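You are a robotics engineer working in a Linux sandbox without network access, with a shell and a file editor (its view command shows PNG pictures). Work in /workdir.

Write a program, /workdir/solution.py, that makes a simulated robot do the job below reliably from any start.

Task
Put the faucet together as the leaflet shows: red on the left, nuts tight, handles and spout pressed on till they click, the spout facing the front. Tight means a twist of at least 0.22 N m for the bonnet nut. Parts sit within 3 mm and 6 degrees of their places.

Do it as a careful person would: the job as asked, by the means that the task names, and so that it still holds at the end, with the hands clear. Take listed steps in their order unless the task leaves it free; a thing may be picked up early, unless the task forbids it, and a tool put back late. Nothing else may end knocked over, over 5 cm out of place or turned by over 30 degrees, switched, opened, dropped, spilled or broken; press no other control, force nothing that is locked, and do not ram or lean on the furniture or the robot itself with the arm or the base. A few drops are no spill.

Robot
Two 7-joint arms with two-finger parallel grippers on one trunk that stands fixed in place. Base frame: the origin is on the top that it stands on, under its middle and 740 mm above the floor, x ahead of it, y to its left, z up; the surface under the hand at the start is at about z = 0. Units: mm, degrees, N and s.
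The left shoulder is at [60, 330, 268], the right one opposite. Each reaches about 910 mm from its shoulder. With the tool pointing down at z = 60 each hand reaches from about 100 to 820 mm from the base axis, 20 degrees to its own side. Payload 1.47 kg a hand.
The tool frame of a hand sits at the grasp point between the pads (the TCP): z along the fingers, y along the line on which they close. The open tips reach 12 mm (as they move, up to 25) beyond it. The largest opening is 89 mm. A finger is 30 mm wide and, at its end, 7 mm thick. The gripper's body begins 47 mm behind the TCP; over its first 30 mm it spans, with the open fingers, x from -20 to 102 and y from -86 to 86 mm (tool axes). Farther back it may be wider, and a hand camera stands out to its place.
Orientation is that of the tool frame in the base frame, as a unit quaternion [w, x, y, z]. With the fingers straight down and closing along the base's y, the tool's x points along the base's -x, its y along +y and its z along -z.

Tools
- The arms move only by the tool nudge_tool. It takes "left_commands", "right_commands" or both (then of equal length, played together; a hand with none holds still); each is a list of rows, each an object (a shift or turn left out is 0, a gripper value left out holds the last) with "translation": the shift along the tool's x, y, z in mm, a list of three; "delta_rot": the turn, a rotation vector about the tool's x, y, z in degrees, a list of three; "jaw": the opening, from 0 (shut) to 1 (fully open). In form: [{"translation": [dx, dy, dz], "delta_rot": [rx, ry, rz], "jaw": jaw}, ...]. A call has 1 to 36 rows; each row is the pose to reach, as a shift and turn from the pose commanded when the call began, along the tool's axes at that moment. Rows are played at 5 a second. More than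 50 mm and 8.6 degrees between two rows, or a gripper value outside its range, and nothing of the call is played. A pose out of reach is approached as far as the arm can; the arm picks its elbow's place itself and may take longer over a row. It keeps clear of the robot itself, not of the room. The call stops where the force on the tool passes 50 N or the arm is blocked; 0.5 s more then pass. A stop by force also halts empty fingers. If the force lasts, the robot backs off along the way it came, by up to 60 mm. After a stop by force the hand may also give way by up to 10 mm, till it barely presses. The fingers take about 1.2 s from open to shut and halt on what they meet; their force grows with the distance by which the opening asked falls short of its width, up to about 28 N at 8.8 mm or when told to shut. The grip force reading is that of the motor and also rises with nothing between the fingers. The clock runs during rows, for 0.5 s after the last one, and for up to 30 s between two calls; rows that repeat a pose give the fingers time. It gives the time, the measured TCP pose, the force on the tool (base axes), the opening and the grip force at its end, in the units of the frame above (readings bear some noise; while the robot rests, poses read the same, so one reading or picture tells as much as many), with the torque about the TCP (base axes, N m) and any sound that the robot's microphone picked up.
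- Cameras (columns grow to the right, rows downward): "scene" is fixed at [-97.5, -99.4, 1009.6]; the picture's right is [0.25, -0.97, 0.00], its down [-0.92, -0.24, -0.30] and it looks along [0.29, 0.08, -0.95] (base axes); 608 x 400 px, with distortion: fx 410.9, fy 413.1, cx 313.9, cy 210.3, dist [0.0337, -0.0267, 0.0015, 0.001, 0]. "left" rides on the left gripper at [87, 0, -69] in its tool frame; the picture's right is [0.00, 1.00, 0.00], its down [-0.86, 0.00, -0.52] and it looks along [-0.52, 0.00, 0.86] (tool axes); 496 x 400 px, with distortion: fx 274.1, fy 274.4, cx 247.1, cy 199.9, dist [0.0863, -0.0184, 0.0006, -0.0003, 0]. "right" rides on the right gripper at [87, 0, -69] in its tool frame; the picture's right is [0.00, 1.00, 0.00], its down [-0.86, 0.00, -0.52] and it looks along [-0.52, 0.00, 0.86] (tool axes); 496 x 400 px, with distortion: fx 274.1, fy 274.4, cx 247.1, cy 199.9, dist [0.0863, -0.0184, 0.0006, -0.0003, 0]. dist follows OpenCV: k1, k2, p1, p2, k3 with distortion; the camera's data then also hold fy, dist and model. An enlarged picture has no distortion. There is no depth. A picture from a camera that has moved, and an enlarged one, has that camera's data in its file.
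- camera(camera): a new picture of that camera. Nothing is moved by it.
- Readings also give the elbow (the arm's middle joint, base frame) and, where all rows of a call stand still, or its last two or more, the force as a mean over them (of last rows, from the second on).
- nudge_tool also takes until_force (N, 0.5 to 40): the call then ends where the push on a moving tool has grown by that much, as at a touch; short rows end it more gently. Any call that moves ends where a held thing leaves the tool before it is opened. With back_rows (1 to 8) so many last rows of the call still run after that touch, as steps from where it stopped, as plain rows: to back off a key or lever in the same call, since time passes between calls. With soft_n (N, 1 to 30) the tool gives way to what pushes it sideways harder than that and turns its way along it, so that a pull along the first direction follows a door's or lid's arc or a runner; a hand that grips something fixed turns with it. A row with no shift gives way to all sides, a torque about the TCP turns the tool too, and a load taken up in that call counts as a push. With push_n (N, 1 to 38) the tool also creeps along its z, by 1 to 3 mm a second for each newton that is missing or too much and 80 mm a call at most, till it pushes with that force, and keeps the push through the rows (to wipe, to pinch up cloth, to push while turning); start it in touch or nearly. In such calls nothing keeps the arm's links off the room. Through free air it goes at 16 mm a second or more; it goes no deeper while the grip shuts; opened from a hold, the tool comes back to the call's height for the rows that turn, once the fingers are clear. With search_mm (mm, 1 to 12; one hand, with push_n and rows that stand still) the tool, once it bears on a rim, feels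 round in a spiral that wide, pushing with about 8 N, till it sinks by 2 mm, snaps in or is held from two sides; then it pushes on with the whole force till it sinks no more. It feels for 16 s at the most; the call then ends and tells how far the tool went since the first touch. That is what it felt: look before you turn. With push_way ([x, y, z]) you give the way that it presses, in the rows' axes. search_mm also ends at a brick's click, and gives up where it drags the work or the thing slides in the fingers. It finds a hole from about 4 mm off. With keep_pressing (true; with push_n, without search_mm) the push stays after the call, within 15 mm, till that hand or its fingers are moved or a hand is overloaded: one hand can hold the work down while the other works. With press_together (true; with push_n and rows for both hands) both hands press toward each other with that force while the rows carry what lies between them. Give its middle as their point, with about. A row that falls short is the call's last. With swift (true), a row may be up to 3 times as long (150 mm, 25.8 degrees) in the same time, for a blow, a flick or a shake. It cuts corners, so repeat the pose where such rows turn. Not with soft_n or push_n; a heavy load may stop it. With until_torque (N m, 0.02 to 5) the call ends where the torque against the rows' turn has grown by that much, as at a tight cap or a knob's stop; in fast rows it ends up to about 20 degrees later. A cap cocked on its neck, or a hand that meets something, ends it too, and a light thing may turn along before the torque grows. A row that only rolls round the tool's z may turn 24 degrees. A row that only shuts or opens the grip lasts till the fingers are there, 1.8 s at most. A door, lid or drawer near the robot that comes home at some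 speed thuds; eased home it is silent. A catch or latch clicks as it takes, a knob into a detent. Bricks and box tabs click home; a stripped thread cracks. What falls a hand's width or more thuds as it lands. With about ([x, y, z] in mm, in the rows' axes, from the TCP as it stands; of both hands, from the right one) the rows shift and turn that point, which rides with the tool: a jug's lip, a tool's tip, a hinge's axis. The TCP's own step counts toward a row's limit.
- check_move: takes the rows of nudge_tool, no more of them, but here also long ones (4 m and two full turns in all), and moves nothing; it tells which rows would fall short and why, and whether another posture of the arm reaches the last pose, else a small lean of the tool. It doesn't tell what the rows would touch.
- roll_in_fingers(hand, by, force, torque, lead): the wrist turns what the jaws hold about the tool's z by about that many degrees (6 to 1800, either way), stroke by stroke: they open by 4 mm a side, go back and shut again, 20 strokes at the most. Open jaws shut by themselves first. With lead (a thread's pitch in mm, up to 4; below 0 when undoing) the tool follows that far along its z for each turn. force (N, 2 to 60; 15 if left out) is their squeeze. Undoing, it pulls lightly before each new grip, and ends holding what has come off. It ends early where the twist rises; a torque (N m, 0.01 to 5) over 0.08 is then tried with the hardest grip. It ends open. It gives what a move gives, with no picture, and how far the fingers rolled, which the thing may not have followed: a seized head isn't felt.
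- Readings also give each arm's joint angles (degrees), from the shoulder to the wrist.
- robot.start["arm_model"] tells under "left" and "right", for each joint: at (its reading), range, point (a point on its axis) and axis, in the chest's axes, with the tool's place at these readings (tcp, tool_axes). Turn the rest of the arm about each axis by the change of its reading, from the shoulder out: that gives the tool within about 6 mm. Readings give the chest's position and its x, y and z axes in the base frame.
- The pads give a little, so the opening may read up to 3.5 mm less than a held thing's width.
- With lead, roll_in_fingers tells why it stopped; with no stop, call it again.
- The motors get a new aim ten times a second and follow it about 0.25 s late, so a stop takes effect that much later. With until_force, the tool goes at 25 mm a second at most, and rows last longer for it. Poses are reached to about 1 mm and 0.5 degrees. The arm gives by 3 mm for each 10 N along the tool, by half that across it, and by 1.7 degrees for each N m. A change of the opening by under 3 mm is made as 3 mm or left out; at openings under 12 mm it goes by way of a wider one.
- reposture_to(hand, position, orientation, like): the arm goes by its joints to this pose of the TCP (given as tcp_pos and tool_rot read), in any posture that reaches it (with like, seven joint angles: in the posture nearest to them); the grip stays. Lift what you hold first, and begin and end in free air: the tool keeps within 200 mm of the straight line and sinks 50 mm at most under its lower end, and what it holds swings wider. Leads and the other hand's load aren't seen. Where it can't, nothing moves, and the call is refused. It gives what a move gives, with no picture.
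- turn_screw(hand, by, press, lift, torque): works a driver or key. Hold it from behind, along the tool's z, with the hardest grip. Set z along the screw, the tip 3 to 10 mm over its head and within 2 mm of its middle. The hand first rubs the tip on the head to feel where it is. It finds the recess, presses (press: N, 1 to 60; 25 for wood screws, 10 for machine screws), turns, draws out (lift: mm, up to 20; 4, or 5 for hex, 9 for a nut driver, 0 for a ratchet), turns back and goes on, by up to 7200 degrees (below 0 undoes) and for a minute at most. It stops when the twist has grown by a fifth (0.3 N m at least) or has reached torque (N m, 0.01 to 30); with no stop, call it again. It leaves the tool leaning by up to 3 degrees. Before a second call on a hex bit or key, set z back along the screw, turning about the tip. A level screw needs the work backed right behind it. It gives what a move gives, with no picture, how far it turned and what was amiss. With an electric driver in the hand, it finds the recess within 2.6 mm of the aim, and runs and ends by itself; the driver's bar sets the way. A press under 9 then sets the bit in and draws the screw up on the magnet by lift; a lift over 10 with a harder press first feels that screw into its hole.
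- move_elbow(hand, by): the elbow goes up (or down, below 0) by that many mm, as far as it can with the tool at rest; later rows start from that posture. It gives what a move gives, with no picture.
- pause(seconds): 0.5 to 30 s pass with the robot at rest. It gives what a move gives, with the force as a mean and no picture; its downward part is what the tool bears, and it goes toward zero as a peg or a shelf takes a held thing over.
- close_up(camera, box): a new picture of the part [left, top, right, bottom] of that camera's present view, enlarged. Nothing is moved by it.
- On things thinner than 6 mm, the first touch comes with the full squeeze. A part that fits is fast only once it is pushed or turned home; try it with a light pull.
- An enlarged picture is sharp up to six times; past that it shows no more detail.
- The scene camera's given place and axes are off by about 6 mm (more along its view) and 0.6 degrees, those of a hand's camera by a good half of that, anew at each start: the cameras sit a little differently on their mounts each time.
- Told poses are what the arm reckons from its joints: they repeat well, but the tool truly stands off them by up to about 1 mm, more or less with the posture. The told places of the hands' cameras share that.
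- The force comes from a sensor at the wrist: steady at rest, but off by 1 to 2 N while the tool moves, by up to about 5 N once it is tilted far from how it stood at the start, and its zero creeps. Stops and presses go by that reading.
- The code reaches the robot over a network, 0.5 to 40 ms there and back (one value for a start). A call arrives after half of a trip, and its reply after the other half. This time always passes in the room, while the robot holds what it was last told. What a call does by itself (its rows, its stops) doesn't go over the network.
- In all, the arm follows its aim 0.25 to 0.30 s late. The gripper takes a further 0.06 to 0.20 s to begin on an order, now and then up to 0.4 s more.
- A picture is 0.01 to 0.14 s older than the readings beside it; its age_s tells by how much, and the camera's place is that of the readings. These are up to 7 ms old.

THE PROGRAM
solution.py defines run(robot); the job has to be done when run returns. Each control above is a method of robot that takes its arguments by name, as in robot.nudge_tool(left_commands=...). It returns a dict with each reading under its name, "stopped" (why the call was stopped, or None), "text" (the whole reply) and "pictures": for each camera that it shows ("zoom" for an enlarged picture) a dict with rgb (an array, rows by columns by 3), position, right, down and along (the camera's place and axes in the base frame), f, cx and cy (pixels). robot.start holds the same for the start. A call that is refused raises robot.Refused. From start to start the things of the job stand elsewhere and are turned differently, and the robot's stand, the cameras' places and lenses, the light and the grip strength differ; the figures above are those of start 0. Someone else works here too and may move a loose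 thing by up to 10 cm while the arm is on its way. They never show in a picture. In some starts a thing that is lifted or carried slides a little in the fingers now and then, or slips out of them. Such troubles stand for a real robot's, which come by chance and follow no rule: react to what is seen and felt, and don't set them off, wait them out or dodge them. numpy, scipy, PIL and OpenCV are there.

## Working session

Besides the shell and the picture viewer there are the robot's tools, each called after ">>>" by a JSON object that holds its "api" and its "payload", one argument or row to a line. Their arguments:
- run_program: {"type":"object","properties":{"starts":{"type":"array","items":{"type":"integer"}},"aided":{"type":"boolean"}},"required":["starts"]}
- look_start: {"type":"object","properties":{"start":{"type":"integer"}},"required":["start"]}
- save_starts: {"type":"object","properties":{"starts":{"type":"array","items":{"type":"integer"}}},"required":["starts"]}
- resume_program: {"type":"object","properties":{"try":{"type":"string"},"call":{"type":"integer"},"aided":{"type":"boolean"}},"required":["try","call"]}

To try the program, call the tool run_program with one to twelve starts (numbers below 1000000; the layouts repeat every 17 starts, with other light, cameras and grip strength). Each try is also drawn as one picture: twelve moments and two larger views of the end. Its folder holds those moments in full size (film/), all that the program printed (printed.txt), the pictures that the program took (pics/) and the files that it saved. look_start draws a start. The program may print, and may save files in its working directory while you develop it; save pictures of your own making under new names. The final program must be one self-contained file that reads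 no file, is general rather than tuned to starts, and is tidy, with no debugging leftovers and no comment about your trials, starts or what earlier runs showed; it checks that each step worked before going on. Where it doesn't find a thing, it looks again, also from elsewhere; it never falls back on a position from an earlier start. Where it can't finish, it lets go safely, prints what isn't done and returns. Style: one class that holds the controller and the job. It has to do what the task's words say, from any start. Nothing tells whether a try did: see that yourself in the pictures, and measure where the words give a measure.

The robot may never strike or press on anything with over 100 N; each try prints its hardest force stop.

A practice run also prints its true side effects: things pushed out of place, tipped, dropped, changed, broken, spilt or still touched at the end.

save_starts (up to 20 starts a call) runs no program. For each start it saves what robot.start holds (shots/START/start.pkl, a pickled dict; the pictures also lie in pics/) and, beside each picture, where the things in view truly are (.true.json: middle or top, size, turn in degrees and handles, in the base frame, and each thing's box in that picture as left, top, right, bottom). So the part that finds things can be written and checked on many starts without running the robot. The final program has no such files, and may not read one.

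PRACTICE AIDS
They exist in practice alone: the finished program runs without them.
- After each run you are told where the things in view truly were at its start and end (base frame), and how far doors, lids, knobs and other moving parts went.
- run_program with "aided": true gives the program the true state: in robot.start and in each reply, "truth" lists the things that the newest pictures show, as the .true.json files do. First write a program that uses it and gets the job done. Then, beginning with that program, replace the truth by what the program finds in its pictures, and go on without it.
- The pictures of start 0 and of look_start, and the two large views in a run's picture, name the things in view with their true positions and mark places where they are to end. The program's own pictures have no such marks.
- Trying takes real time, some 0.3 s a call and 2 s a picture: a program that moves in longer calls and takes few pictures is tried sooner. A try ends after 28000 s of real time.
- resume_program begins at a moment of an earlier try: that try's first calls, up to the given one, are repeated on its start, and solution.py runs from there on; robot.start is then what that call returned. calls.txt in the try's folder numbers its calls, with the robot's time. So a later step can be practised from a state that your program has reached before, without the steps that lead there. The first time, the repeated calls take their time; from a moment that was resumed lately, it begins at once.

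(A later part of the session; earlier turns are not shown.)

```bash
cd /workdir && sed -n 1,520p solution.py
```

```text
"""Puts the faucet together in the order of its leaflet.

Every thing is a small model of cones and boxes. The same model serves to find
the thing in the hand cameras' pictures, to choose a grasp and to keep clear of
it. Poses are 4 x 4 matrices in the base frame; units are mm, degrees and N.
"""
from contextlib import suppress
from itertools import islice, product
from types import SimpleNamespace as Record

import cv2
import numpy as np
from numpy.linalg import inv, norm
from scipy.optimize import least_squares
from scipy.spatial.transform import Rotation


# ---------------------------------------------------------------- geometry

def shift(x=0.0, y=0.0, z=0.0):
    pose = np.eye(4)
    pose[:3, 3] = x, y, z
    return pose


def turn(x=0.0, y=0.0, z=0.0):
    """The pose that turns by this rotation vector."""
    pose = np.eye(4)
    pose[:3, :3] = cv2.Rodrigues(np.radians([x, y, z]))[0]
    return pose


def about(frame, move):
    """The same move, made in the axes of a frame and about its origin."""
    return frame @ move @ inv(frame)


def turn_of(pose):
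    return Rotation.from_matrix(pose[:3, :3]).as_rotvec(degrees=True)


def place_of(pose):
    return pose[:3, 3]


def carry(pose, points):
    return np.asarray(points, float) @ pose[:3, :3].T + pose[:3, 3]


def unit(vectors):
    return vectors / np.maximum(norm(vectors, axis=-1, keepdims=True), 1e-9)


def wrap(angle, period=360.0):
    return (angle + period / 2) % period - period / 2


def bearing(vector):
    return np.degrees(np.arctan2(vector[1], vector[0]))


def angle_between(a, b):
    return np.degrees(np.arctan2(norm(np.cross(a, b)), np.dot(a, b)))


def upright(pose):
    return angle_between(UP, pose[:3, 2]) < 12


def lean_of(tool):
    return np.degrees(np.arccos(np.clip(-tool[..., 2, 2], -1, 1)))


def span(low, high, step):
    """Evenly spread values from low to high, at most a step apart."""
    return np.linspace(low, high, int(np.ceil(abs(high - low) / step - 1e-9)) + 1)


def grid(xs=(0,), ys=(0,), zs=(0,)):
    return np.stack(np.meshgrid(xs, ys, zs), -1).reshape(-1, 3).astype(float)


def square(half, step):
    return grid(span(-half, half, step), span(-half, half, step))


def circle(radius, z, x=0.0, y=0.0, step=1.5):
    """Points on a level circle, and its tangents there."""
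    angles = np.linspace(0, 2 * np.pi, max(8, int(2 * np.pi * radius / step)), endpoint=False)
    cos, sin = np.cos(angles), np.sin(angles)
    return np.c_[x + radius * cos, y + radius * sin, z + 0 * cos], np.c_[-sin, cos, 0 * cos]


def stroke(*corners, step=8.0):
    """Points on the straight lines through these corners, and their directions."""
    corners = np.array(corners, float)
    pieces = [(a + span(0, 1, step / norm(b - a))[1:-1, None] * (b - a), unit(b - a))
              for a, b in zip(corners, corners[1:])]
    return np.vstack([p for p, _ in pieces]), np.vstack([0 * p + way for p, way in pieces])


def rectangle(x, y, z):
    return stroke((x, y, z), (-x, y, z), (-x, -y, z), (x, -y, z), (x, y, z))


def lathe(*steps, frame=np.eye(4)):
    """Cones along a frame's z, from steps of (from z, to z, from radius, to radius, colour)."""
    return [(carry(frame, (0, 0, z0)), carry(frame, (0, 0, z1)), r0, r1, colour)
            for z0, z1, r0, r1, colour in steps]


def box(xs, ys, zs, frame=np.eye(4)):
    ends = np.array([xs, ys, zs], float)
    return frame @ shift(*ends.mean(1)), abs(ends[:, 1] - ends[:, 0]) / 2


def box_skin(pose, half, step):
    points = grid(*(span(-h, h, step) for h in half))
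    return carry(pose, points[(abs(points) > half - 1e-6).any(1)])


def make_shape(cones=(), boxes=(), edges=(), marks=(), snug=0, slack=2.8, rights=0, **facts):
    """A model: its solids, its crisp edges, and marks (colour, points) beside those of its cones."""
    marks, pieces, spine = list(marks), [box_skin(*each, 25) for each in boxes], [np.zeros((0, 7))]
    for a, b, r0, r1, colour in cones:
        axis, length = unit(b - a), norm(b - a)
        side = unit(np.cross(axis, (0.36, 0.48, 0.8)))
        ring = circle(1, 0, step=0.5)[0] @ np.array([side, np.cross(axis, side), axis])
        pieces.append(np.vstack([a + t * (b - a) + (r0 + t * (r1 - r0)) * ring for t in span(0, 1, 10 / length)]))
        if colour:
            marks += [(colour, a + t * (b - a) + (r0 + t * (r1 - r0)) * ring) for t in (0.3, 0.7)]
        if abs(r1 - r0) < 0.1 * length:
            spine += [np.r_[a + t * (b - a), axis, r0 + t * (r1 - r0)]
                      for t in span(0, 1, 1.5 / length)[1:-1]]
    edges = list(edges) or [(np.zeros((0, 3)), np.zeros((0, 3)))]
    skin = np.vstack(pieces)
    middle = (skin.min(0) + skin.max(0)) / 2
    return Record(
        cones=np.array([np.r_[a, unit(b - a), norm(b - a), r0, r1] for a, b, r0, r1, _ in cones]),
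        boxes=[(inv(pose), half) for pose, half in boxes], spine=np.vstack(spine), skin=skin, pieces=pieces,
        edge_points=np.vstack([p for p, _ in edges]), edge_ways=np.vstack([w for _, w in edges]),
        marks={c: np.vstack([p for colour, p in marks if colour == c]) for c, _ in marks},
        middle=middle, radius=norm(skin - middle, axis=1).max(), snug=snug, slack=slack, rights=rights, **facts)


def distance(shape, pose, points):
    """How far points lie outside a model at this pose; below 0 inside it."""
    points = carry(inv(pose), points)
    nearest = np.full(points.shape[:-1], np.inf)
    if len(shape.cones):
        start, axis = shape.cones[:, :3], shape.cones[:, 3:6]
        length, r0, r1 = shape.cones[:, 6:].T
        along = points @ axis.T - (start * axis).sum(1)
        squared = (points ** 2).sum(-1)[..., None] - 2 * points @ start.T + (start ** 2).sum(1)
        out = np.sqrt(np.maximum(squared - along ** 2, 0)) - r0 - (r1 - r0) * np.clip(along / length, 0, 1)
        past = np.maximum(-along, along - length)
        nearest = np.where((out > 0) & (past > 0), np.hypot(out, past), np.maximum(out, past)).min(-1)
    for into, half in shape.boxes:
        over = abs(carry(into, points)) - half
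        nearest = np.minimum(nearest, norm(np.maximum(over, 0), axis=-1) + np.minimum(over.max(-1), 0))
    return nearest


# ---------------------------------------------------------------- the robot

HANDS = ("left", "right")
SIDE = {"left": 1, "right": -1}
UP = np.array([0.0, 0.0, 1.0])
DOWN = turn(y=180)
CAMERA_IN_TOOL = np.array([87.0, 0.0, -69.0])
FULL_OPENING = 89.0


def tip_reach(opening):
    """How far the finger tips stand beyond the TCP: they swing on links."""
    return np.sqrt(54.7 ** 2 - (opening / 2 - 9.5) ** 2) - 29.9


def finger_boxes(opening):
    face, tip = opening / 2, tip_reach(opening)
    pieces = [(15, 0, 7, 0, 40), (8, 7, 13.5, 7, 45), (14, 0, 17, 40, 54),
              (8, 17, 31, 44, 68), (8, 31, min(49, 86 - face), 56, 82)]
    return [box((-x, x), (side * (face + y0), side * (face + y1)), (tip - z1, tip - z0))
            for x, y0, y1, z0, z1 in pieces for side in (1, -1)]


HAND_BODY = np.vstack([box_skin(*each, 13) for each in (
    box((-23, 23), (-53, 53), (-130, -47)), box((-40, 40), (-53, 53), (-305, -130)),
    box((-58, -30), (-30, 30), (-124, -80)), box((72, 113), (-16, 16), (-103, -64)),
    box((30, 85), (-8, 8), (-130, -88)))])
PALM = box((-23, 23), (-53, 53), (-130, -47))
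STANDS = make_shape(
    [cone for y in (330, -330) for cone in lathe(
        (0, 20, 67, 67, None), (20, 190, 50, 50, None), (190, 560, 85, 85, None), frame=shift(60, y))]
    + lathe((0, 130, 58, 58, None), (130, 900, 30, 30, None)),
    [box((0, 80), (-30, 30), (50, 130))] + [box((-40, 20), (y - 25, y + 25), (20, 90)) for y in (330, -330)])

# Where a hand looks at the bench: x, y toward its own side, lean of the tool.
STATIONS = [(400, 0, 18), (400, 280, 18), (190, 180, 0), (330, 540, 10), (520, 330, 30), (110, 520, 0)]
# Views of the faucet body for a camera's calibration: yaw, shift along the tool's x and y, height.
CALIBRATION_VIEWS = [(-50, 0, 60, 330), (-110, 0, 0, 195), (-20, 30, -40, 195), (20, -30, 40, 195),
                     (110, 0, 0, 195), (50, 0, -60, 330)]
LENS_DOUBT = np.array([4, 4, 4, 0.6, 0.6, 0.6, 0.015])
# How far a fit may shift and turn a thing that stands, that leans in a hole, and that has fallen.
STANDING, LEANING, FALLEN = np.array([[5, 5, 0, 0, 0, 5], [0.2, 0.2, 0.1, 3, 3, 6], [5, 5, 3, 6, 6, 6]])


# ---------------------------------------------------------------- the things
# A part's frame is at its foot, z up as it is to be fitted. Facts of a part:
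#   period   it looks the same after this turn; 0 for a round part
#   hole     (radius, z) of a spot that is dark while it stands free
#   mirror   points that show the ceiling while it is upright
#   key      (colour, z) of the piece by which it is noticed when it has fallen
#   rests    the tilts at which it may then lie; side: its tilt when it lies on its side
#   rights   let go at this tilt, it settles on its foot
#   grip     (x, z of the finger tips, width) of the upright grasp
#   holds    (frame, width) of the places by which a fallen one is taken; the pads close along y
#   entry    its foot starts this far over its seat when it is put on
#   snug     from this far over its seat it has to be pushed
#   slack    from this far over its seat it may be let go

def across(frames, width, step=15):
    """Holds from all round on a piece that runs along the z of these frames."""
    return [(frame @ turn(z=roll), width) for frame in frames for roll in range(0, 360, step)]


def end_to_end(length):
    return [(shift(z=length / 2) @ turn(x=angle), length) for angle in (-90, 90)]


def lying_poses(shape, tilt):
    """For each roll of a part at this tilt, its poses all round, with its key piece at the origin."""
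    yaws = range(0, 360, 15 if shape.radius < 45 else 8) if tilt % 180 else [0]
    return [[turn(z=yaw) @ turn(y=tilt) @ turn(z=roll) @ shift(z=-shape.key[1]) for yaw in yaws]
            for roll in (range(0, 90, 15) if shape.period == 90 else [0])]


def cartridge_shape(colour):
    return make_shape(
        lathe((0, 1.4, 7.8, 9.05, None), (1.4, 24, 9.05, 9.05, None), (24, 26.7, 11.85, 11.85, colour),
              (26.7, 40, 5.4, 5.4, colour), (40, 55.5, 5.05, 5.05, "brass"), (55.5, 56.7, 5, 4, None)),
        edges=[circle(9.2, 5.1), circle(9.2, 7.8), circle(11.9, 24), circle(11.85, 26.7, step=1),
               circle(4, 56.7, step=0.7)],
        marks=[(colour, circle(9, 26.7, step=3)[0]), ("brass", circle(2, 56.7)[0])],
        period=0, key=(colour, 28), rests=[0, 60, 83, 105], side=83, grip=(0, 29, 10.8), entry=23.5, snug=22.2,
        holds=across([shift(z=8), shift(z=14)], 18.1) + across([shift(z=38), shift(z=47)], 10.5) + end_to_end(56.7))


def handle_shape(colour):
    arms = [cone for yaw in (0, 90, 180, 270) for cone in lathe(
        (12, 19.5, 3.85, 3.85, "plain"), (19.5, 22, 3.85, 5.4, "plain"), (22, 26.1, 5.4, 5.4, "plain"),
        (26.1, 27.8, 5.4, 2.5, None), frame=shift(z=24) @ turn(z=yaw) @ turn(y=90))]
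    return make_shape(
        lathe((0, 16, 10.45, 10.45, None), (16, 29, 10.45, 12, None), (29, 31.1, 12, 10, None)) + arms,
        edges=[circle(10, 31.1, step=1), circle(12, 29.1), circle(10.45, 6.9), circle(5.5, 0)],
        marks=[(colour, circle(5, 31.3)[0]), (colour, circle(10.45, 5, step=3)[0])],
        period=90, key=("white", 24), rests=[0, 58, 174], side=90, grip=(0, 14, 55.6), entry=16,
        holds=across([shift(z=24)], 55.6, 90) + across([shift(z=9)], 20.9)
        + [(turn(z=yaw) @ shift(x, 0, 24), 44) for yaw in range(45, 360, 90) for x in (-15, 0, 15)])


def spout_bend(angle):
    """The frame in the middle of the spout's tube at this angle along its bend."""
    return shift(41.5, 0, 106.5) @ turn(y=angle) @ shift(-41.5)


NUT = make_shape(
    lathe((0, 13, 17.1, 17.1, "brass"), (13, 14, 17.1, 16, None)),
    edges=[circle(6.1, 14, step=0.5), circle(16, 14, step=3), circle(17.1, 0.5, step=3), circle(13.2, 0)],
    marks=[("brass", circle(radius, z, step=4)[0]) for radius, z in ((9, 14), (14, 14), (14.5, 0))],
    period=0, hole=(3.5, 14), key=("brass", 8), rests=range(0, 181, 30), side=96, grip=(0, 3, 34), entry=36,
    rights=15, holds=across([shift(z=7)], 34) + end_to_end(14))
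BELL = make_shape(
    lathe((0, 1.5, 24, 24, None), (1.5, 5, 24, 21.5, None), (5, 28, 21.5, 21, None),
          (28, 34, 21, 16.5, None), (34, 37, 16.5, 7, None)),
    edges=[circle(6.72, 37, step=0.5), circle(20.35, 29.5, step=3), circle(24.1, 0.2, step=5), circle(18.1, 0)],
    mirror=np.vstack([circle(11, 36, step=4)[0], circle(15, 34.6, step=4)[0]]),
    period=0, hole=(4, 37), key=("odd", 20), rests=[0, 96, 165, 180], side=96, grip=(0, 16, 41.6), entry=58,
    rights=15, holds=across([shift(z=17)], 42) + across([shift(z=1), shift(z=8)], 48) + end_to_end(37))
COLLAR = make_shape(
    lathe((0, 1.5, 19.5, 19.5, None), (1.5, 4, 19.5, 17.5, None), (4, 23.7, 17.5, 17, None)),
    edges=[circle(14.1, 23.7), circle(17, 23.7), circle(19.5, 0.1, step=3), circle(14.1, 0, step=3)],
    period=0, hole=(10, 23.7), key=("odd", 12), rests=[0, 96, 180], side=96, grip=(0, 14.5, 34.4), entry=24,
    rights=15, holds=across([shift(z=14)], 34.6) + across([shift(z=4)], 39) + end_to_end(23.7))
STEM = lathe((0, 1.8, 6.8, 8, None), (1.8, 6.2, 8, 8, "brass"), (6.2, 14.2, 8, 8, None), (14.2, 23, 8, 8, "brass"),
             (23, 26, 17, 17, None), (26, 33.5, 17, 9, None), (33.5, 106.5, 8.8, 8.8, None))
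STEM_EDGES = ([circle(8.05, z, step=1) for z in (6.2, 8.2, 12.2, 14.2)]
              + [circle(17, 23), circle(17, 26), circle(9, 33.5)])
NOZZLE = spout_bend(168)
SPOUT = make_shape(
    STEM + [(place_of(spout_bend(a)), place_of(spout_bend(a + 12)), 8.8, 8.8, None) for a in range(0, 168, 12)]
    + lathe((-1.2, 13, 10.3, 10.3, None), frame=NOZZLE), stem=make_shape(STEM, edges=STEM_EDGES),
    edges=STEM_EDGES + [(carry(NOZZLE, points), ways @ NOZZLE[:3, :3].T)
                        for points, ways in (circle(10.3, -1.2, step=1), circle(10.3, 13, step=1))],
    period=360, key=("brass", 11), rests=range(55, 110, 10), side=94, grip=(41.5, 130, 17.6), entry=24, slack=9,
    holds=across([shift(z=z) for z in (55, 75, 95)] + [spout_bend(angle) for angle in range(15, 166, 25)], 17.6))
ROD = make_shape(
    lathe((0, 104, 2.95, 2.95, None), (104, 116.3, 7, 7, None), (116.3, 119.2, 7, 4, "odd")),
    edges=[circle(r, z, step=0.5) for r, z in ((2.95, 0), (7, 104.2), (7, 116.3), (4, 119.2))],
    period=0, key=("white", 112), rests=range(58, 112, 10), side=88, grip=(0, 100, 14), entry=24, slack=15,
    holds=across([shift(z=111)], 14) + across([shift(z=z) for z in (25, 55, 85)], 6))

HOT, COLD, SOCKET, GUIDE = (0, 50.8), (0, -50.8), (-7, 0), (23, 0)
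BORES = [(HOT, 9.5, 13), (COLD, 9.5, 13), (SOCKET, 8.65, 13.4), (GUIDE, 3.7, 7)]
DOTS = {"red": (-40.7, 50.8, 30), "blue": (-40.7, -50.8, 30)}
BODY = make_shape(
    [cone for at, _, outer in BORES for cone in lathe((44, 66, outer, outer, None), frame=shift(*at))],
    [box((-49, 49), (-109, 109), (0, 30)), box((-31, 31), (-81, 81), (30, 44)), box((-12, 12), (-130, 130), (0, 6))],
    edges=[circle(bore, 66, *at, step=1) for at, bore, _ in BORES]
    + [circle(6, z, x, y, step=1) for x, y, z in DOTS.values()],
    marks=[("brass", circle(11.3, 68, *at, step=5)[0]) for at in (HOT, COLD, SOCKET)]
    + [(colour, circle(3, z, x, y)[0]) for colour, (x, y, z) in DOTS.items()],
    sets_off=("red", "blue", "brass"), tops=[grid(span(-64, 64, 4), span(-128, 128, 4), 45)])
SLAB_RIM = np.vstack([rectangle(49 - by, 109 - 1.5 * by, 30)[0] for by in (4, 7, 10, 13)])
SLAB_GREY, MAT_GREEN = np.array([[1.03, 1.0, 0.95], [0.78, 1.0, 0.83]])

SPOUT_IN_BLOCK, ROD_IN_BLOCK = shift(40, 35, 5) @ turn(z=-90), shift(-70, -30, 6)
SPARE_HOLES = [(5, -30), (75, -30)]
BLOCK = make_shape(
    boxes=[box((-100, 100), (-60, 60), (0, 28))],
    edges=[rectangle(100, 60, 28), circle(8, 28, *SPOUT_IN_BLOCK[:2, 3]), circle(3.5, 28, *ROD_IN_BLOCK[:2, 3], step=1)]
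    + [circle(9.5, 28, *at, step=3) for at in SPARE_HOLES],
    marks=[("wood", rectangle(94, 54, 28)[0])] + [("dark", circle(4, 28, *at)[0]) for at in SPARE_HOLES],
    sets_off=("red", "blue", "brass", "white"), tops=[grid(span(-112, 112, 4), span(-72, 72, 4), 35)])

SHEET = turn(y=-60)
SHEET_RIM = [(180, 210, 0), (0, 210, 0), (0, -210, 0), (180, -210, 0)]
LEAFLET = make_shape(
    boxes=[box((0, 310), (-213, 213), (-8, 0), frame=SHEET), box((0, 235), (-132, 132), (-160, 0), frame=SHEET),
           box((0, 193), (-210, 210), (0, 3))],
    marks=[(colour, carry(SHEET, stroke(*[(x + by, y - by * np.sign(y), 1) for x, y, _ in SHEET_RIM])[0]))
           for colour, by in (("white", 4), ("white", 12), ("white", 50), ("mat", -4), ("mat", -12))],
    tops=[grid(span(20, 200, 4), side * span(132, 224, 4), 5) for side in (1, -1)])

WALL = make_shape(boxes=[box((0, 25), (-1000, 1000), (0, 900))])

# The leaflet's steps: name, model, seat on the faucet body.
STEPS = [
    ("hot cartridge", cartridge_shape("red"), shift(*HOT, 44.5)),
    ("cold cartridge", cartridge_shape("blue"), shift(*COLD, 44.5)),
    ("hot bonnet nut", NUT, shift(*HOT, 66)),
    ("cold bonnet nut", NUT, shift(*COLD, 66)),
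    ("hot trim bell", BELL, shift(*HOT, 44)),
    ("cold trim bell", BELL, shift(*COLD, 44)),
    ("spout collar", COLLAR, shift(*SOCKET, 44)),
    ("hot handle", handle_shape("red"), shift(*HOT, 86)),
    ("cold handle", handle_shape("blue"), shift(*COLD, 86)),
    ("spout", SPOUT, shift(*SOCKET, 46) @ turn(z=180)),
    ("lift rod", ROD, shift(*GUIDE, 44)),
]
PITCH, THREAD = 1.5, 5.0  # the bonnet nut's way down: for each turn, and in all
TIGHT = 0.32  # N m, well over the least twist that the task asks for
PROBES = np.array([carry(turn(z=137.5 * k), (0.53 * np.sqrt(k), 0, 0)) for k in range(1, 33)])  # an even spiral


class FaucetJob:
    """The controller and the job. A step that fails raises RuntimeError and is tried anew."""

    def __init__(self, robot):
        self.robot = robot
        self.state = dict(robot.start)
        self.hand = None
        self.held = None
        self.unloaded = np.zeros(3)
        self.aim = {hand: self.tool(hand) for hand in HANDS}
        self.lens = {hand: np.zeros(7) for hand in HANDS}
        self.gains = {hand: np.ones(3) for hand in HANDS}
        self.mount = {hand: inv(self.aim[hand]) @ self.told_pose(robot.start["pictures"][hand])
                      for hand in HANDS}
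        self.body_seen_by = {}
        self.hand_skins = {}
        self.stands = Record(name="robot", shape=STANDS, pose=np.eye(4))
        self.body = Record(name="faucet body", shape=BODY, pose=None)
        self.leaflet = Record(name="leaflet", shape=LEAFLET, pose=None)
        self.block = Record(name="drilled block", shape=BLOCK, pose=None)
        self.wall = Record(name="wall", shape=WALL, pose=None)
        self.bench = np.zeros((2, 3))
        self.parts = [Record(name=name, shape=shape, seat=seat, stand=None, pose=None, near=np.array([350, 0, 0]),
                             tried=[], placed=False, turned=0, clicked=False, done=False)
                      for name, shape, seat in STEPS]
        self.spout, self.rod = self.parts[-2:]
        self.spout.stand, self.rod.stand = SPOUT_IN_BLOCK, ROD_IN_BLOCK

    def things(self, but=()):
        """Everything whose place is known and that is not in the hand."""
        left_out = list(but) + ([self.held.part] if self.held else [])
        return [thing for thing in [self.stands, self.wall, self.body, self.leaflet, self.block] + self.parts
                if thing.pose is not None and not any(thing is other for other in left_out)]

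    def screens(self, part):
        """The things that may hide a part from a camera."""
        return self.things(but=[part, self.stands, self.wall])

    # ------------------------------------------------------------ the arms

    def tool(self, hand=None):
        hand = hand or self.hand
        w, x, y, z = self.state[hand + "_tool_rot"]
        pose = shift(*self.state[hand + "_tcp_pos"])
        pose[:3, :3] = Rotation.from_quat([x, y, z, w]).as_matrix()
        return pose

    def opening(self):
        return self.state[self.hand + "_opening"]

    def force(self):
        return np.array(self.state[self.hand + "_force"])

    def chain(self, hand, angles):
        """The tool's pose and the joints' points and axes at these joint angles."""
        model, chest = self.robot.start["arm_model"][hand], self.robot.start["chest position"]
        pose, points, axes = shift(*chest), [], []
        for point, axis, angle in zip(model["point"], np.array(model["axis"]), angles - model["at"]):
            points.append(carry(pose, point))
            axes.append(pose[:3, :3] @ axis)
            joint = turn(*axis * angle)
            joint[:3, 3] = point - carry(joint, point)
            pose = pose @ joint
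        tool = shift(*model["tcp"])
        tool[:3, :3] = np.transpose(model["tool_axes"])
        return pose @ tool, np.array(points), np.array(axes)

    def shoulder(self, hand):
        return np.add(self.robot.start["arm_model"][hand]["point"][0], self.robot.start["chest position"])

    def from_other_arm(self, hand, point):
        return norm((point - self.shoulder(hand) * (1, -1, 1))[:2])

    def from_trunk(self, point):
        """The level direction from the nearer shoulder to a point."""
        return unit((point - self.shoulder("left" if point[1] > 0 else "right")) * (1, 1, 0))

    def polar(self, hand, pose):
        """A tool pose as bearing and distance from the shoulder, height, lean (two values) and yaw."""
        out, along = place_of(pose) - self.shoulder(hand), pose[:3, 2]
        lean = unit(np.cross(-UP, along)) * angle_between(-UP, along)
        yaw = bearing((turn(*-lean) @ pose @ DOWN)[:3, 0])
        return np.array([bearing(out), norm(out[:2]), pose[2, 3], lean[0], lean[1], yaw])

    def from_polar(self, hand, values):
        angle, out, z, lean_x, lean_y, yaw = values
        x, y, _ = self.shoulder(hand) + carry(turn(z=angle), (out, 0, 0))
        return shift(x, y, z) @ turn(lean_x, lean_y) @ turn(z=yaw) @ DOWN

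    def posture(self, hand, pose):
        """Joint angles for a pose with the elbow up, the joints' points, and what is left to go."""
        angle, *_, yaw = self.polar(hand, pose)
        angles = np.array([-SIDE[hand] * angle, 0, 0, 110, 0, 70, wrap(SIDE[hand] * (yaw - angle) + 180)])
        for _ in range(25):
            tool, points, axes = self.chain(hand, angles)
            miss = np.r_[place_of(pose) - place_of(tool), 5 * turn_of(pose @ inv(tool))]
            if norm(miss) < 0.5:
                break
            rates = np.c_[np.radians(np.cross(axes, place_of(tool) - points)), 5 * axes]
            rates[2] = 0
            change = rates @ np.linalg.solve(rates.T @ rates + 0.05 * np.eye(6), miss)
            angles = angles + change * min(1, 25 / abs(change).max())
        angles[6] = wrap(angles[6])
        return angles, points, norm(miss)

    def reaches(self, hand, pose):
        """Whether the arm takes this pose with room in its joints and its wrist clear of things."""
        if self.from_other_arm(hand, carry(pose, -250 * UP)) < 205:
            return False
        angles, points, miss = self.posture(hand, pose)
        if miss > 1 or not (38 < angles[3] < 176 and abs(angles[4]) < 110 and 12 < angles[5] < 165
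                            and abs(angles[1]) < 105 and abs(angles[6]) < 160):
            return False
        return self.clearance(points[5:], self.things(but=[self.stands]), 90) >= 90

    def hand_skin(self, opening):
        """Points on the fingers at this opening."""
        key = round(opening)
        if key not in self.hand_skins:
            self.hand_skins[key] = np.vstack([box_skin(*each, 6) for each in finger_boxes(key)])
        return self.hand_skins[key]

    @staticmethod
    def clearance(points, things, most=30.0):
        """The least distance from points to things, as far as it is under a limit."""
        for thing in things:
            middle = carry(thing.pose, thing.shape.middle)
            near = points[norm(points - middle, axis=1) < thing.shape.radius + max(most, 0)]
            if len(near):
                most = min(most, distance(thing.shape, thing.pose, near).min())
        return most

    def room(self, pose, opening, things):
        """The room round the hand at this pose. Its body needs more than the fingers do."""
        fingers, body = carry(pose, self.hand_skin(opening)), carry(pose, HAND_BODY)
        if fingers[:, 2].min() < 1.2 or body[:, 2].min() < 8:
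            return -1.0
        return min(self.clearance(fingers, things), self.clearance(body, things, 35) - 5)

    def overhung(self, pose, opening):
        """Whether the leaflet's sheet is in the hand's way straight down to this pose."""
        sheet = [thing for thing in self.things() if thing is self.leaflet]
        return any(self.room(shift(z=up) @ pose, opening, sheet) < 8 for up in np.arange(30, 310 - pose[2, 3], 15))

    def play(self, poses, opening=None, **options):
        """Takes the working hand through these poses. Tells the last reply."""
        hand = self.hand
        while poses:
            back = inv(self.aim[hand])
            count = next((k for k, pose in enumerate(poses[:36]) if norm(turn_of(back @ pose)) > 170), 36)
            batch, poses = poses[:count], poses[count:]
            rows = self.rows(batch)
            if opening is not None:
                rows[0]["jaw"] = min(opening / FULL_OPENING, 1.0)
            reply = self.robot.nudge_tool(**{hand + "_commands": rows}, **options)
            self.state.update(reply)
            reply["short"] = bool(reply["stopped"]) or "out of reach" in reply["text"]
            if "as far along as the tool got" in reply["text"]:
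                way = unit(place_of(batch[-1] - self.aim[hand]))
                self.aim[hand] = shift(*way * (way @ place_of(self.tool() - self.aim[hand]))) @ self.aim[hand]
                break
            if reply["short"]:
                self.aim[hand] = self.tool()
                break
            self.aim[hand] = batch[-1]
```

```bash
cd /workdir && sed -n 520,1010p solution.py
```

```text
            self.aim[hand] = batch[-1]
        return reply

    def rows(self, poses):
        """Poses as rows of a call. Their turns count on past half a turn."""
        rows, last = [], np.zeros(3)
        for pose in poses:
            step = inv(self.aim[self.hand]) @ pose
            spin = turn_of(step)
            last = spin if norm(spin - last) < 180 else spin - 360 * unit(spin)
            rows.append({"translation": place_of(step).tolist(), "delta_rot": last.tolist()})
        return rows

    @staticmethod
    def straight(start, goal, step):
        way, spin = place_of(goal) - place_of(start), turn_of(inv(start) @ goal)
        count = int(max(1, np.ceil(norm(way) / step), np.ceil(norm(spin) / 8)))
        return [shift(*way * t) @ start @ turn(*spin * t) for t in np.linspace(0, 1, count + 1)[1:]]

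    def line(self, goal, step=20.0, **options):
        return self.play(self.straight(self.aim[self.hand], goal, step), **options)

    def glide(self, poses, **options):
        """A move through free air. Where the tool comes to rest tells what the arm is aiming at."""
        reply = self.play(poses + poses[-1:], **options)
        if reply["short"]:
            raise RuntimeError("a move ended early: " + (reply["stopped"] or "out of reach"))
        off = inv(self.aim[self.hand]) @ self.tool()
        share = 1.0 if norm(place_of(off)) > 1.8 or norm(turn_of(off)) > 0.9 else 0.35
        self.aim[self.hand] = self.aim[self.hand] @ shift(*share * place_of(off)) @ turn(*share * turn_of(off))

    def go(self, goal, step=20.0, **options):
        self.glide(self.straight(self.aim[self.hand], goal, step), **options)

    def jaws(self, opening):
        rows = [{"jaw": min(opening / FULL_OPENING, 1.0)}]
        self.state.update(self.robot.nudge_tool(**{self.hand + "_commands": rows}))

    def routes(self, start, goal, opening, load=None, twist=None, margin=18):
        """Lists of poses up, round the shoulder and down, that keep a margin from all things.

        They go directly, with the arm drawn in, or by way of the open bench ahead of the trunk.
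        The wrist turns the way that keeps it inside its range. A load is points in the tool's frame.
        """
        hand, others = self.hand, self.things(but=[self.stands])
        a, b = self.polar(hand, start), self.polar(hand, goal)
        first, last = (self.posture(hand, pose)[0] for pose in (start, goal))
        twist = self.state[hand + "_joint angles"][6] if twist is None else twist
        spin = SIDE[hand] * (last[6] - twist - wrap(first[6] - twist)) + b[0] - a[0]
        b[5] = a[5] + spin + wrap(b[5] - a[5] - spin)
        points = np.vstack([self.hand_skin(opening)[::3], HAND_BODY] + ([] if load is None else [load]))
        ends = min(self.clearance(carry(pose, points), [self.stands]) for pose in (start, goal))

        def leg(here, there):
            change = abs(there - here)
            length = np.hypot(np.radians(change[0]) * max(here[1], there[1]), norm(change[1:3]))
            rows = max(length / (40 if load is None else 25), (norm(change[3:5]) + change[5]) / 8, 1)
            return [self.from_polar(hand, here + t * (there - here)) for t in span(0, 1, 1 / rows)]

        def clear(pose):
            moved = carry(pose, points)
            return (moved[:, 2].min() > 70 and self.clearance(moved, others, margin) >= margin
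                    and self.clearance(moved, [self.stands]) >= min(ends - 8, margin / 2))

        def arm_clear(pose):
            angles, joints, miss = self.posture(hand, pose)
            bent = miss < 1 and angles[3] > 21 + margin / 2 or first[3] < 36 and norm(place_of(pose - start)) < 60
            return bent and self.clearance(joints[5:], others, 99) >= 62 + margin

        exits = list(grid(1, (0, 0.18, -0.18))) if min(start[0, 3], goal[0, 3]) < 200 else []
        for ahead, radius in product([0 * UP] + exits, (None, 480, 360)):
            for height in np.arange(min(a[2], b[2]), 460, 20):
                corners = [np.r_[end[:2], max(end[2], height), end[3:]] for end in (a, b)]
                inner = [np.r_[self.polar(hand, shift(*max(220 - pose[0, 3], 0) * ahead) @ pose)[:2], corner[2:]]
                         for pose, corner in zip((start, goal), corners)]
                drawn = [np.r_[SIDE[hand] * max(SIDE[hand] * angle, -50), radius, z, 0, 0, yaw]
                         for angle, _, z, _, _, yaw in inner if radius]
                corners[1:1] = [inner[0], *drawn, inner[1]] if ahead.any() else drawn
                over = [pose for pair in zip(corners, corners[1:]) for pose in leg(*pair)]
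                if all(map(clear, over)) and all(map(arm_clear, over[::2])):
                    yield self.straight(start, over[0], 30) + over[1:] + self.straight(over[-1], goal, 30)
                    break

    def allowed(self, poses):
        """Whether the robot itself finds these poses in reach and clear of its own links."""
        some = poses[::-1][::len(poses) // 36 + 1][::-1]
        return "every row is in reach" in self.robot.check_move(**{self.hand + "_commands": self.rows(some)})["text"]

    def way_to(self, goal, opening=0.0, **options):
        """A route from here that the robot allows; else None."""
        load = carry(self.held.pose, self.held.part.shape.skin) if self.held else None
        routes = self.routes(self.aim[self.hand], goal, max(self.opening(), opening), load, **options)
        return next(filter(self.allowed, routes), None)

    def gets_to(self, goal, opening=None, **options):
        """Travels to a pose if there is a way to it. Tells if there was."""
        poses = self.way_to(goal, opening or 0, **options)
        if poses:
            self.glide(poses, opening=opening)
            self.raise_elbow()
        return bool(poses)

    def travel(self, goal, opening=None):
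        if not (self.gets_to(goal, opening) or self.gets_to(goal, opening, margin=9)):
            raise RuntimeError("there is no clear way for the hand")

    def lift(self, height, step):
        """Lifts the hand: straight up or, where the arm can't, a little toward or away from the trunk."""
        tool = self.tool()
        inward, outward = unit((self.shoulder(self.hand) - place_of(tool)) * (1, 1, 0)), self.from_trunk(place_of(tool))
        for aside in (0 * UP, 15 * inward, 30 * outward, 50 * inward):
            poses = self.straight(self.aim[self.hand], shift(*aside + max(height, 0) * UP) @ tool, step)
            if self.allowed(poses):
                return self.glide(poses)

    def raise_elbow(self):
        """Long moves let the elbow drift to a side, where the shoulder runs out of range: brings it back on top."""
        hand, tool = self.hand, self.aim[self.hand]
        if abs(self.state[hand + "_joint angles"][2]) < 28:
            return
        if self.held is None and self.clearance(carry(tool, np.vstack([HAND_BODY, 25 * UP])), self.things(), 70) >= 70 \
                and tool[2, 3] > 190:
            orientation = np.roll(Rotation.from_matrix(tool[:3, :3]).as_quat(), 1).tolist()
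            with suppress(self.robot.Refused):
                self.state.update(self.robot.reposture_to(hand=hand, position=place_of(tool).tolist(),
                                                          orientation=orientation,
                                                          like=self.posture(hand, tool)[0].tolist()))
                return
        self.state.update(self.robot.move_elbow(hand=hand, by=150))

    def park(self):
        side = SIDE[self.hand]
        self.travel(self.from_polar(self.hand, (75 * side, 440, 340, 0, 0, 180 + 45 * side)), FULL_OPENING)

    def use(self, hand):
        """Makes this the working hand; the other one gets out of its way."""
        if self.hand not in (hand, None):
            self.park()
        self.hand = hand
        self.body.pose = self.body_seen_by.get(hand, self.body.pose)

    # ------------------------------------------------------------ pictures

    @staticmethod
    def told_pose(picture):
        pose = shift(*picture["position"])
        axes = np.transpose([picture["right"], picture["down"], picture["along"]])
        pose[:3, :3] = Rotation.from_matrix(axes).as_matrix()
        return pose

    def shoot(self, points=None, margin=0.0):
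        """An undistorted picture from the working hand: of these points, or of all that it sees."""
        hand, first = self.hand, self.robot.start["pictures"][self.hand]
        size = np.array(first["rgb"].shape[1::-1], float)
        middle, half = size / 2, size / 2
        if points is not None:
            whole = Record(hand=hand, pose=self.tool() @ self.mount[hand], f=first["f"],
                           centre=np.array([first["cx"], first["cy"]]))
            pixels, depth = self.project(whole, np.reshape(points, (-1, 3)))
            reach = np.ptp(pixels, axis=0) / 2 + margin * first["f"] / depth.mean()
            half = size * np.clip((reach / size).max(), 1 / 12, 1 / 2)
            middle = np.clip((pixels.min(0) + pixels.max(0)) / 2, half, size - half)
        corners = [int(round(value)) for value in np.r_[middle - half, middle + half]]
        picture = self.robot.close_up(camera=hand, box=corners)["pictures"]["zoom"]
        return Record(hand=hand, pose=self.told_pose(picture), f=picture["f"],
                      centre=np.array([picture["cx"], picture["cy"]]), rgb=np.asarray(picture["rgb"], np.uint8),
                      tool=self.tool(), opening=self.opening(), layers={})

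    def eye(self, shot):
        """Where the camera truly was, by its calibration."""
        lens = self.lens[shot.hand]
        return shot.pose @ shift(*lens[:3]) @ turn(*lens[3:6])

    def project(self, shot, points):
        local = carry(inv(self.eye(shot)), points)
        depth = np.maximum(local[..., 2], 1.0)
        return local[..., :2] / depth[..., None] * shot.f * (1 + self.lens[shot.hand][6]) + shot.centre, depth

    def point_at(self, shot, pixels, z):
        """Where the rays through pixels meet a height."""
        flat = (np.asarray(pixels, float) - shot.centre) / (shot.f * (1 + self.lens[shot.hand][6]))
        eye = self.eye(shot)
        rays = np.concatenate([flat, np.ones_like(flat[..., :1])], -1) @ eye[:3, :3].T
        return place_of(eye) + rays * (z - eye[2, 3]) / np.minimum(rays[..., 2:], -1e-3)

    def layer(self, shot, name):
        """A picture made from a shot: a colour's mask, or by a number the grain at that blur."""
        if name not in shot.layers:
            if isinstance(name, str):
                shot.layers.update(self.colours(shot.rgb, self.gains[shot.hand]))
            else:
                shot.layers[name] = self.grain(shot.rgb, name)
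        return shot.layers[name]

    @staticmethod
    def colours(rgb, gains):
        """Masks of the colours that matter. The gains undo the camera's cast; the green mat tells the brightness."""
        smooth = cv2.GaussianBlur(rgb.astype(np.float32), (0, 0), 0.7)
        even = np.minimum(smooth * gains / 255, gains.min()).astype(np.float32)
        hue, strength, light = cv2.split(cv2.cvtColor(even, cv2.COLOR_RGB2HSV))
        green = (hue > 90) & (hue < 180) & ((strength > 0.14) | (even[..., 1] - even[..., 0] > 0.04))
        level = np.median(light[green]) if green.mean() > 0.05 else 0.4
        dark = light < 0.45 * level
        yellow = (hue > 22) & (hue < 68)
        masks = {"red": ((hue < 12) | (hue > 335)) & (strength > np.interp(light, (0.2, 0.8), (0.4, 0.15))),
                 "blue": (hue > 205) & (hue < 245) & (strength > np.interp(light, (0.2, 0.8), (0.4, 0.2))),
                 "brass": yellow & (hue > 33) & (strength > np.interp(light, (0.45, 0.95), (0.55, 0.3))),
                 "wood": yellow & (strength > 0.12) & (strength < 0.5) & (light > level),
                 "white": (strength < np.where(yellow, 0.14, 0.22)) & (light > 0.9 * level) & ~green}
        masks = {name: mask & (light > 0.1) for name, mask in masks.items()}
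        masks.update(mat=green & ~dark, odd=~green | dark, plain=~green & (strength < 0.4), dark=light < 0.7 * level)
        return {"smooth": smooth, **{name: mask.astype(np.float32) for name, mask in masks.items()}}

    @staticmethod
    def grain(rgb, blur):
        """Which way the edges run at each pixel, as the cosine and sine of twice their normal's angle."""
        smooth = cv2.GaussianBlur(np.sqrt(rgb.astype(np.float32) + 8), (0, 0), blur)
        dx, dy = (cv2.Sobel(smooth, -1, *way, scale=blur / 8) for way in ((1, 0), (0, 1)))
        xx, yy, xy = ((a * b).sum(2) for a, b in ((dx, dx), (dy, dy), (dx, dy)))
        return np.dstack([xx - yy, 2 * xy]) / (xx + yy + 0.05)[..., None]

    @staticmethod
    def sample(picture, pixels):
        """A picture's values at rows of pixels; 0 outside it."""
        return cv2.remap(picture, np.clip(pixels, -9, 9999).astype(np.float32), None, cv2.INTER_LINEAR)

    # ------------------------------------------------------------ models in pictures

    def in_sight(self, shot, shape, pose, points, screens):
        """Which points of a model are hidden neither by itself, by other things nor by the fingers."""
        if not hasattr(shot, "fingers"):
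            shot.fingers = Record(shape=make_shape(boxes=finger_boxes(shot.opening)[:6] + [PALM]), pose=shot.tool)
        points = carry(pose, points)
        rays = place_of(self.eye(shot)) - points
        steps = np.minimum(np.geomspace(3, 220, 32) - 2.3, norm(rays, axis=1)[:, None])
        trail = points[:, None] + unit(rays)[:, None] * steps[..., None]
        hidden = np.zeros(trail.shape[:2], bool)
        for thing in [Record(shape=shape, pose=pose), shot.fingers, *screens]:
            near = norm(trail - carry(thing.pose, thing.shape.middle), axis=2) < thing.shape.radius
            hidden[near] |= distance(thing.shape, thing.pose, trail[near]) < (0.5 if thing is shot.fingers else -0.25)
        return ~hidden.any(1)

    def outline(self, shot, shape, pose, screens):
        """The model's points that lie on an edge in this shot, and the edges' normals in the picture."""
        middle, axis, radius = shape.spine[:, :3], shape.spine[:, 3:6], shape.spine[:, 6:]
        across = np.cross(axis, carry(inv(pose), place_of(self.eye(shot))) - middle)
        lean = np.minimum(radius / np.maximum(norm(across, axis=1, keepdims=True), 1e-6), 1)
        side, front = unit(across) * np.sqrt(1 - lean ** 2), np.cross(unit(across), axis) * lean
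        points = np.vstack([shape.edge_points, middle + radius * (front + side), middle + radius * (front - side)])
        ways = np.vstack([shape.edge_ways, axis, axis])
        pixels, depth = self.project(shot, carry(pose, points))
        runs = self.project(shot, carry(pose, points + 0.1 * ways))[0] - pixels
        keep = self.in_sight(shot, shape, pose, points, screens) & (norm(runs, axis=1) * depth > 0.025 * shot.f)
        return points[keep], unit(runs[keep])[:, ::-1] * (1, -1)

    def likeness(self, shot, shape, pose, offsets, blur, screens=(), open_hole=False):
        """How well the model agrees with a shot in edges and colours, from 0 to 1, at each offset.

        An offset is a shift, or a shift and a small turn about the model's middle.
        """
        def values(name, points):
            moved = carry(pose, points) + offsets[:, None, :3]
            if offsets.shape[1] > 3:
                moved += np.cross(np.radians(offsets[:, None, 3:]), (points - shape.middle) @ pose[:3, :3].T)
            return self.sample(self.layer(shot, name), self.project(shot, moved)[0])

        scores, shares = [], []
        points, normals = self.outline(shot, shape, pose, screens)
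        if len(points):
            scale = shot.f / self.project(shot, carry(pose, shape.middle))[1]
            doubled = np.c_[normals[:, 0] ** 2 - normals[:, 1] ** 2, 2 * normals[:, 0] * normals[:, 1]]
            found = values(max(1, int(round(blur * scale))), points)
            scores.append((found * doubled).sum((1, 2)) / max(len(points), 20))
        marks = dict(shape.marks)
        if open_hole and hasattr(shape, "hole"):
            marks["dark"] = circle(*shape.hole, step=3)[0]
        if upright(pose) and hasattr(shape, "mirror"):
            marks["plain"] = shape.mirror
        for colour, points in marks.items():
            points = points[self.in_sight(shot, shape, pose, points, screens)]
            if len(points) > 3:
                shares.append(values(colour, points).mean(1))
        if shares:
            scores.append((np.mean(shares, 0) + np.min(shares, 0)) / 2)
        if not scores:
            return np.zeros(len(offsets))
        return np.prod(np.maximum(scores, 0), 0) ** (1 / len(scores))

    def search(self, shots, shape, poses, offsets, blur, **options):
        """The best of these poses, each moved by each offset: (likeness, pose)."""
        best = (-1.0, None)
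        for pose in poses:
            scores = np.mean([self.likeness(shot, shape, pose, offsets, blur, **options) for shot in shots], 0)
            if scores.max() > best[0]:
                best = (scores.max(), shift(*offsets[scores.argmax()]) @ pose)
        return best

    def polish(self, shots, shape, pose, screens):
        """Climbs to the likeliest pose nearby with ever finer samples, past stray edges that would hold a fit."""
        dice, spread = np.random.default_rng(0), 9 * np.eye(6)
        for blur in (1.6, 1.3, 1.0, 0.8, 0.6, 0.5, 0.4):
            middle, skin = carry(pose, shape.middle), carry(pose, shape.skin)
            samples = dice.multivariate_normal(np.zeros(6), spread, 900)
            moves = samples * np.repeat([1, np.degrees(1.5 / shape.radius)], 3)
            scores = np.mean([self.likeness(shot, shape, pose, moves, blur, screens) for shot in shots], 0)
            heights = skin[:, 2] + moves[:, 2:3] + np.cross(np.radians(moves[:, None, 3:]), skin - middle)[..., 2]
            best = (scores + 0.02 * np.minimum(heights.min(1) + 1, 0)).argsort()[-40:]
            move = moves[best].mean(0)
            pose = shift(*middle + move[:3]) @ turn(*move[3:]) @ shift(*-middle) @ pose
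            spread = samples[best].T @ samples[best] / len(best)
        return pose

    def match(self, shot, shape, pose, reach, screens):
        """Pairs the outline with the picture's edges within a reach: (points, pixels, normals)."""
        points, normals = self.outline(shot, shape, pose, screens)
        pixels, depth = self.project(shot, carry(pose, points))
        if not len(points):
            return points, pixels, normals
        reach = max(2.0, np.ceil(reach * shot.f / depth.mean()))
        steps = span(-reach - 1, reach + 1, 0.5)
        across = self.sample(self.layer(shot, "smooth"), pixels[:, None] + steps[:, None] * normals[:, None])
        rise, steps = norm(across[:, 2:] - across[:, :-2], axis=2), steps[2:-2]
        before, here, after = rise[:, :-2], rise[:, 1:-1], rise[:, 2:]
        peaks = np.where((here >= before) & (here > after) & (here > 4), np.sqrt(here), 0)
        at = np.arange(len(points)), (peaks * np.exp(-0.7 * (steps / reach) ** 2)).argmax(1)
        offset = steps[at[1]] + 0.25 * (before - after)[at] / np.minimum((before - 2 * here + after)[at], -1e-3)
        inside = ((pixels > reach + 2) & (pixels < np.array(shot.rgb.shape[1::-1]) - reach - 3)).all(1)
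        keep = inside & (peaks[at] > 0)
        return points[keep], (pixels + offset[:, None] * normals)[keep], normals[keep]

    def misfit(self, shots, pairs, pose, slack):
        """Distances in pixels between outline and edges, scaled so that stray ones count little."""
        off = np.concatenate([((self.project(shot, carry(pose, points))[0] - pixels) * normals).sum(1)
                              for shot, (points, pixels, normals) in zip(shots, pairs)])
        return 0.7 * slack * np.sign(off) * np.sqrt(np.log1p((off / slack) ** 2))

    def fit(self, shots, shape, pose, doubt, frame=None, screens=(), reaches=(2.0, 1.0, 0.5)):
        """Fits the model's outline to the edges. Doubt: how far it may shift and turn in a frame."""
        frame = shift(*place_of(pose)) if frame is None else frame
        local = inv(frame) @ pose

        def moved(x):
            return frame @ shift(*(x * doubt)[:3]) @ turn(*(x * doubt)[3:]) @ local

        x = np.zeros(6)
        for reach in reaches:
            pairs = [self.match(shot, shape, moved(x), reach, screens) for shot in shots]
            x = least_squares(lambda x: np.r_[self.misfit(shots, pairs, moved(x), 1.2 * reach), x], x, max_nfev=12).x
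        return moved(x)

    # ------------------------------------------------------------ finding things

    @staticmethod
    def view_of(point, away, yaw, lean):
        """The tool pose from which the camera has a point well in its picture."""
        sight = CAMERA_IN_TOOL + away * carry(turn(y=-18), UP)
        return shift(*point) @ turn(z=yaw) @ turn(y=lean) @ DOWN @ shift(*-sight)

    def look_from(self, x, y, lean):
        """Takes the hand high over a place on its own side. Tells if it got there."""
        point = np.array([x, y * SIDE[self.hand], 0])
        view = self.view_of(point, 490, 180 + 0.4 * bearing(point - self.shoulder(self.hand)), lean)
        return self.gets_to(view, FULL_OPENING)

    def blobs(self, shot, mask, z, least, most):
        """Places at a height of the patches over the bench whose area lies between two limits."""
        _, _, facts, middles = cv2.connectedComponentsWithStats(mask.astype(np.uint8))
        points = self.point_at(shot, middles[1:], z)
        areas = facts[1:, cv2.CC_STAT_AREA] * (self.project(shot, points)[1] / shot.f) ** 2
        return points[(areas > least) & (areas < most) & (abs(points[:, 0] - 350) < 380) & (abs(points[:, 1]) < 800)]

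    def unexplained(self, shot, colour):
        """A colour's mask over the bench, less the robot and the pieces of known things that may show it."""
        mask = np.zeros(shot.rgb.shape[:2], np.float32)
        bench = cv2.findNonZero(cv2.erode(self.layer(shot, "mat"), np.ones((9, 9))))
        if bench is not None:
            mask = cv2.fillConvexPoly(mask, cv2.convexHull(bench), 1) * self.layer(shot, colour)
        pieces = [carry(shot.tool, box_skin(pose, half + 2, 20)) for pose, half in finger_boxes(shot.opening)]
        for thing in self.things():
            first = len(thing.shape.boxes) if colour in getattr(thing.shape, "sets_off", ()) else 0
            pieces += [carry(thing.pose, piece) for piece in thing.shape.pieces[first:]]
        for piece in pieces:
            pixels, depth = self.project(shot, piece)
            if (depth > 25).sum() > 2:
                hull = cv2.convexHull(np.round(pixels[depth > 25]).astype(np.int32))
                cv2.polylines(cv2.fillConvexPoly(mask, hull, 0), [hull], True, 0, 5)
        mask = cv2.morphologyEx(mask, cv2.MORPH_OPEN, np.ones((3, 3)))
        _, labels, facts, _ = cv2.connectedComponentsWithStats(mask.astype(np.uint8))
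        arms = (facts[:, cv2.CC_STAT_AREA] > (70 * shot.f / shot.pose[2, 3]) ** 2) & (colour == "white")
        return mask * ~arms[labels]

    def spots(self, shots, colour, heights, size, least):
        """Free places over the bench at which the shots show a patch of a colour, the plainest first."""
        points = grid(span(-30, 730, 4), span(-800, 800, 4), heights).reshape(401, -1, 3)
        votes, views = 0, 0
        for shot in shots:
            mask, pixels = self.unexplained(shot, colour), self.project(shot, points)[0]
            votes += self.sample(cv2.GaussianBlur(mask, (0, 0), size * shot.f / shot.pose[2, 3]), pixels)
            views += self.sample(np.ones_like(mask), pixels)
        votes = votes / np.maximum(views, min(len(shots), 3))
        points, votes, found = points[votes > least], votes[votes > least], []
        for thing in self.things():
            votes[distance(thing.shape, thing.pose, points) < 4] = 0
        while votes.any():
            found.append(points[votes.argmax()])
            votes[norm((points - found[-1])[:, :2], axis=1) < 30] = 0
        return found

    def find_body(self):
        """Finds the faucet body by its red and blue dots."""
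        for station in STATIONS:
            self.look_from(*station)
            shot = self.shoot()
            self.balance(shot)
            dots = product(*(self.blobs(shot, self.layer(shot, colour), at[2], 30, 250) for colour, at in DOTS.items()))
            poses = [shift(*red) @ turn(z=bearing(red - blue) - 90) @ inv(shift(*DOTS["red"]))
                     for red, blue in dots if abs(norm(red - blue) - 2 * HOT[1]) < 8]
            score, pose = self.search([shot], BODY, poses, square(3, 1), 1.0)
            if score > 0.5:
                self.balance(shot, pose)
                return pose
        raise RuntimeError("the faucet body is not in sight")

    def balance(self, shot, body=None):
        """Notes a camera's colour cast: roughly by the green mat, and well by the faucet body's grey slab."""
        smooth = self.layer(shot, "smooth") + 1
        if body is None:
            greenness = smooth[..., 1] / (smooth.sum(2) + 40)
            colour, seen = MAT_GREEN, smooth[greenness > np.percentile(greenness, 60)]
        else:
            seen = self.sample(smooth, self.project(shot, carry(body, SLAB_RIM[None]))[0])[0]
            colour, seen = SLAB_GREY, seen[seen.sum(1) > np.median(seen.sum(1))]
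        self.gains[shot.hand] = colour * np.median(seen[:, 1:2] / seen, 0)
        shot.layers.clear()

    def calibrate(self):
        """Fits the working hand's camera, and the body's place for that hand, to views from all round."""
        hand, rough, shots, pairs = self.hand, self.find_body(), [], []
        self.body.pose = rough
        ahead = 180 + bearing(place_of(rough) - self.shoulder(hand))
        for yaw, x, y, z in CALIBRATION_VIEWS:
            views = [shift(*place_of(rough)) @ turn(z=ahead) @ shift(z * np.tan(np.radians(lean)), 0, z + 1.5 * lean)
                     @ turn(y=lean) @ turn(z=yaw) @ shift(x, y) @ DOWN for lean in (0, 8, 16, 24)]
            if any(self.reaches(hand, view) and self.gets_to(view) for view in views):
                shots.append(self.shoot(carry(rough, BODY.edge_points), 14))
                seen = self.search(shots[-1:], BODY, [rough], square(14, 1), 1.0)[1]
                seen = self.fit(shots[-1:], BODY, seen, np.array([5, 5, 8, 1, 1, 2]))
                pairs.append(self.match(shots[-1], BODY, seen, 0.5, ()))
        if len(shots) < 3:
            raise RuntimeError("the hand gets too few views of the faucet body")

        def body(x):
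            self.lens[hand] = x[:7] * LENS_DOUBT
            return rough @ shift(x[7], x[8]) @ turn(z=x[9])

        x = np.zeros(10)
        for slack in (40.0, 2.0, 0.6):
            x = least_squares(lambda x: np.r_[self.misfit(shots, pairs, body(x), slack), x[:7]], x).x
            pairs = [self.match(shot, BODY, body(x), 0.5, ()) for shot in shots]
        if self.search(shots, BODY, [body(x)], grid(), 0.3)[0] < 0.6:
            raise RuntimeError("the views of the faucet body don't agree")
        self.body.pose = self.body_seen_by[hand] = body(x)

    def note_bench(self, shot):
        """Widens the bench's bounds to the mat that a shot shows."""
        points = grid(span(-200, 1000, 10), span(-1000, 1000, 10)).reshape(201, -1, 3)
        mat = self.sample(self.layer(shot, "mat"), self.project(shot, points)[0])
        points = np.vstack([points[cv2.morphologyEx(mat, cv2.MORPH_OPEN, np.ones((7, 7))) > 0.9], self.bench])
        self.bench = np.array([points.min(0), points.max(0)])

    def find_leaflet(self):
        """The leaflet stands behind the faucet body, and a wall behind the bench: the arms keep clear of both."""
        x, y, _ = place_of(self.body.pose)
        for asides in ((-120, 120), (-20, 240), (20, -240)):
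            shots = []
            for aside in asides:
                self.look_from(x + 170, y * SIDE[self.hand] + aside, 36)
                shots.append(self.shoot())
                self.note_bench(shots[-1])
            self.wall.pose = shift(self.bench[1, 0])
            poses = [shift(x + 200, y) @ turn(z=yaw) for yaw in range(-24, 25, 4)]
            pose = self.search(shots, LEAFLET, poses, grid(span(-130, 200, 8), span(-350, 350, 20)), 1.0)[1]
            poses = [pose @ turn(z=yaw) for yaw in range(-4, 5)]
            score, pose = self.search(shots, LEAFLET, poses, grid(span(-12, 12, 2), span(-30, 30, 3)), 1.0)
            if score > 0.4:
                self.leaflet.pose = pose
                return
        raise RuntimeError("the leaflet is not in sight")

    def find_block(self, shot):
        wood = cv2.morphologyEx(self.layer(shot, "wood"), cv2.MORPH_OPEN, np.ones((5, 5)))
```

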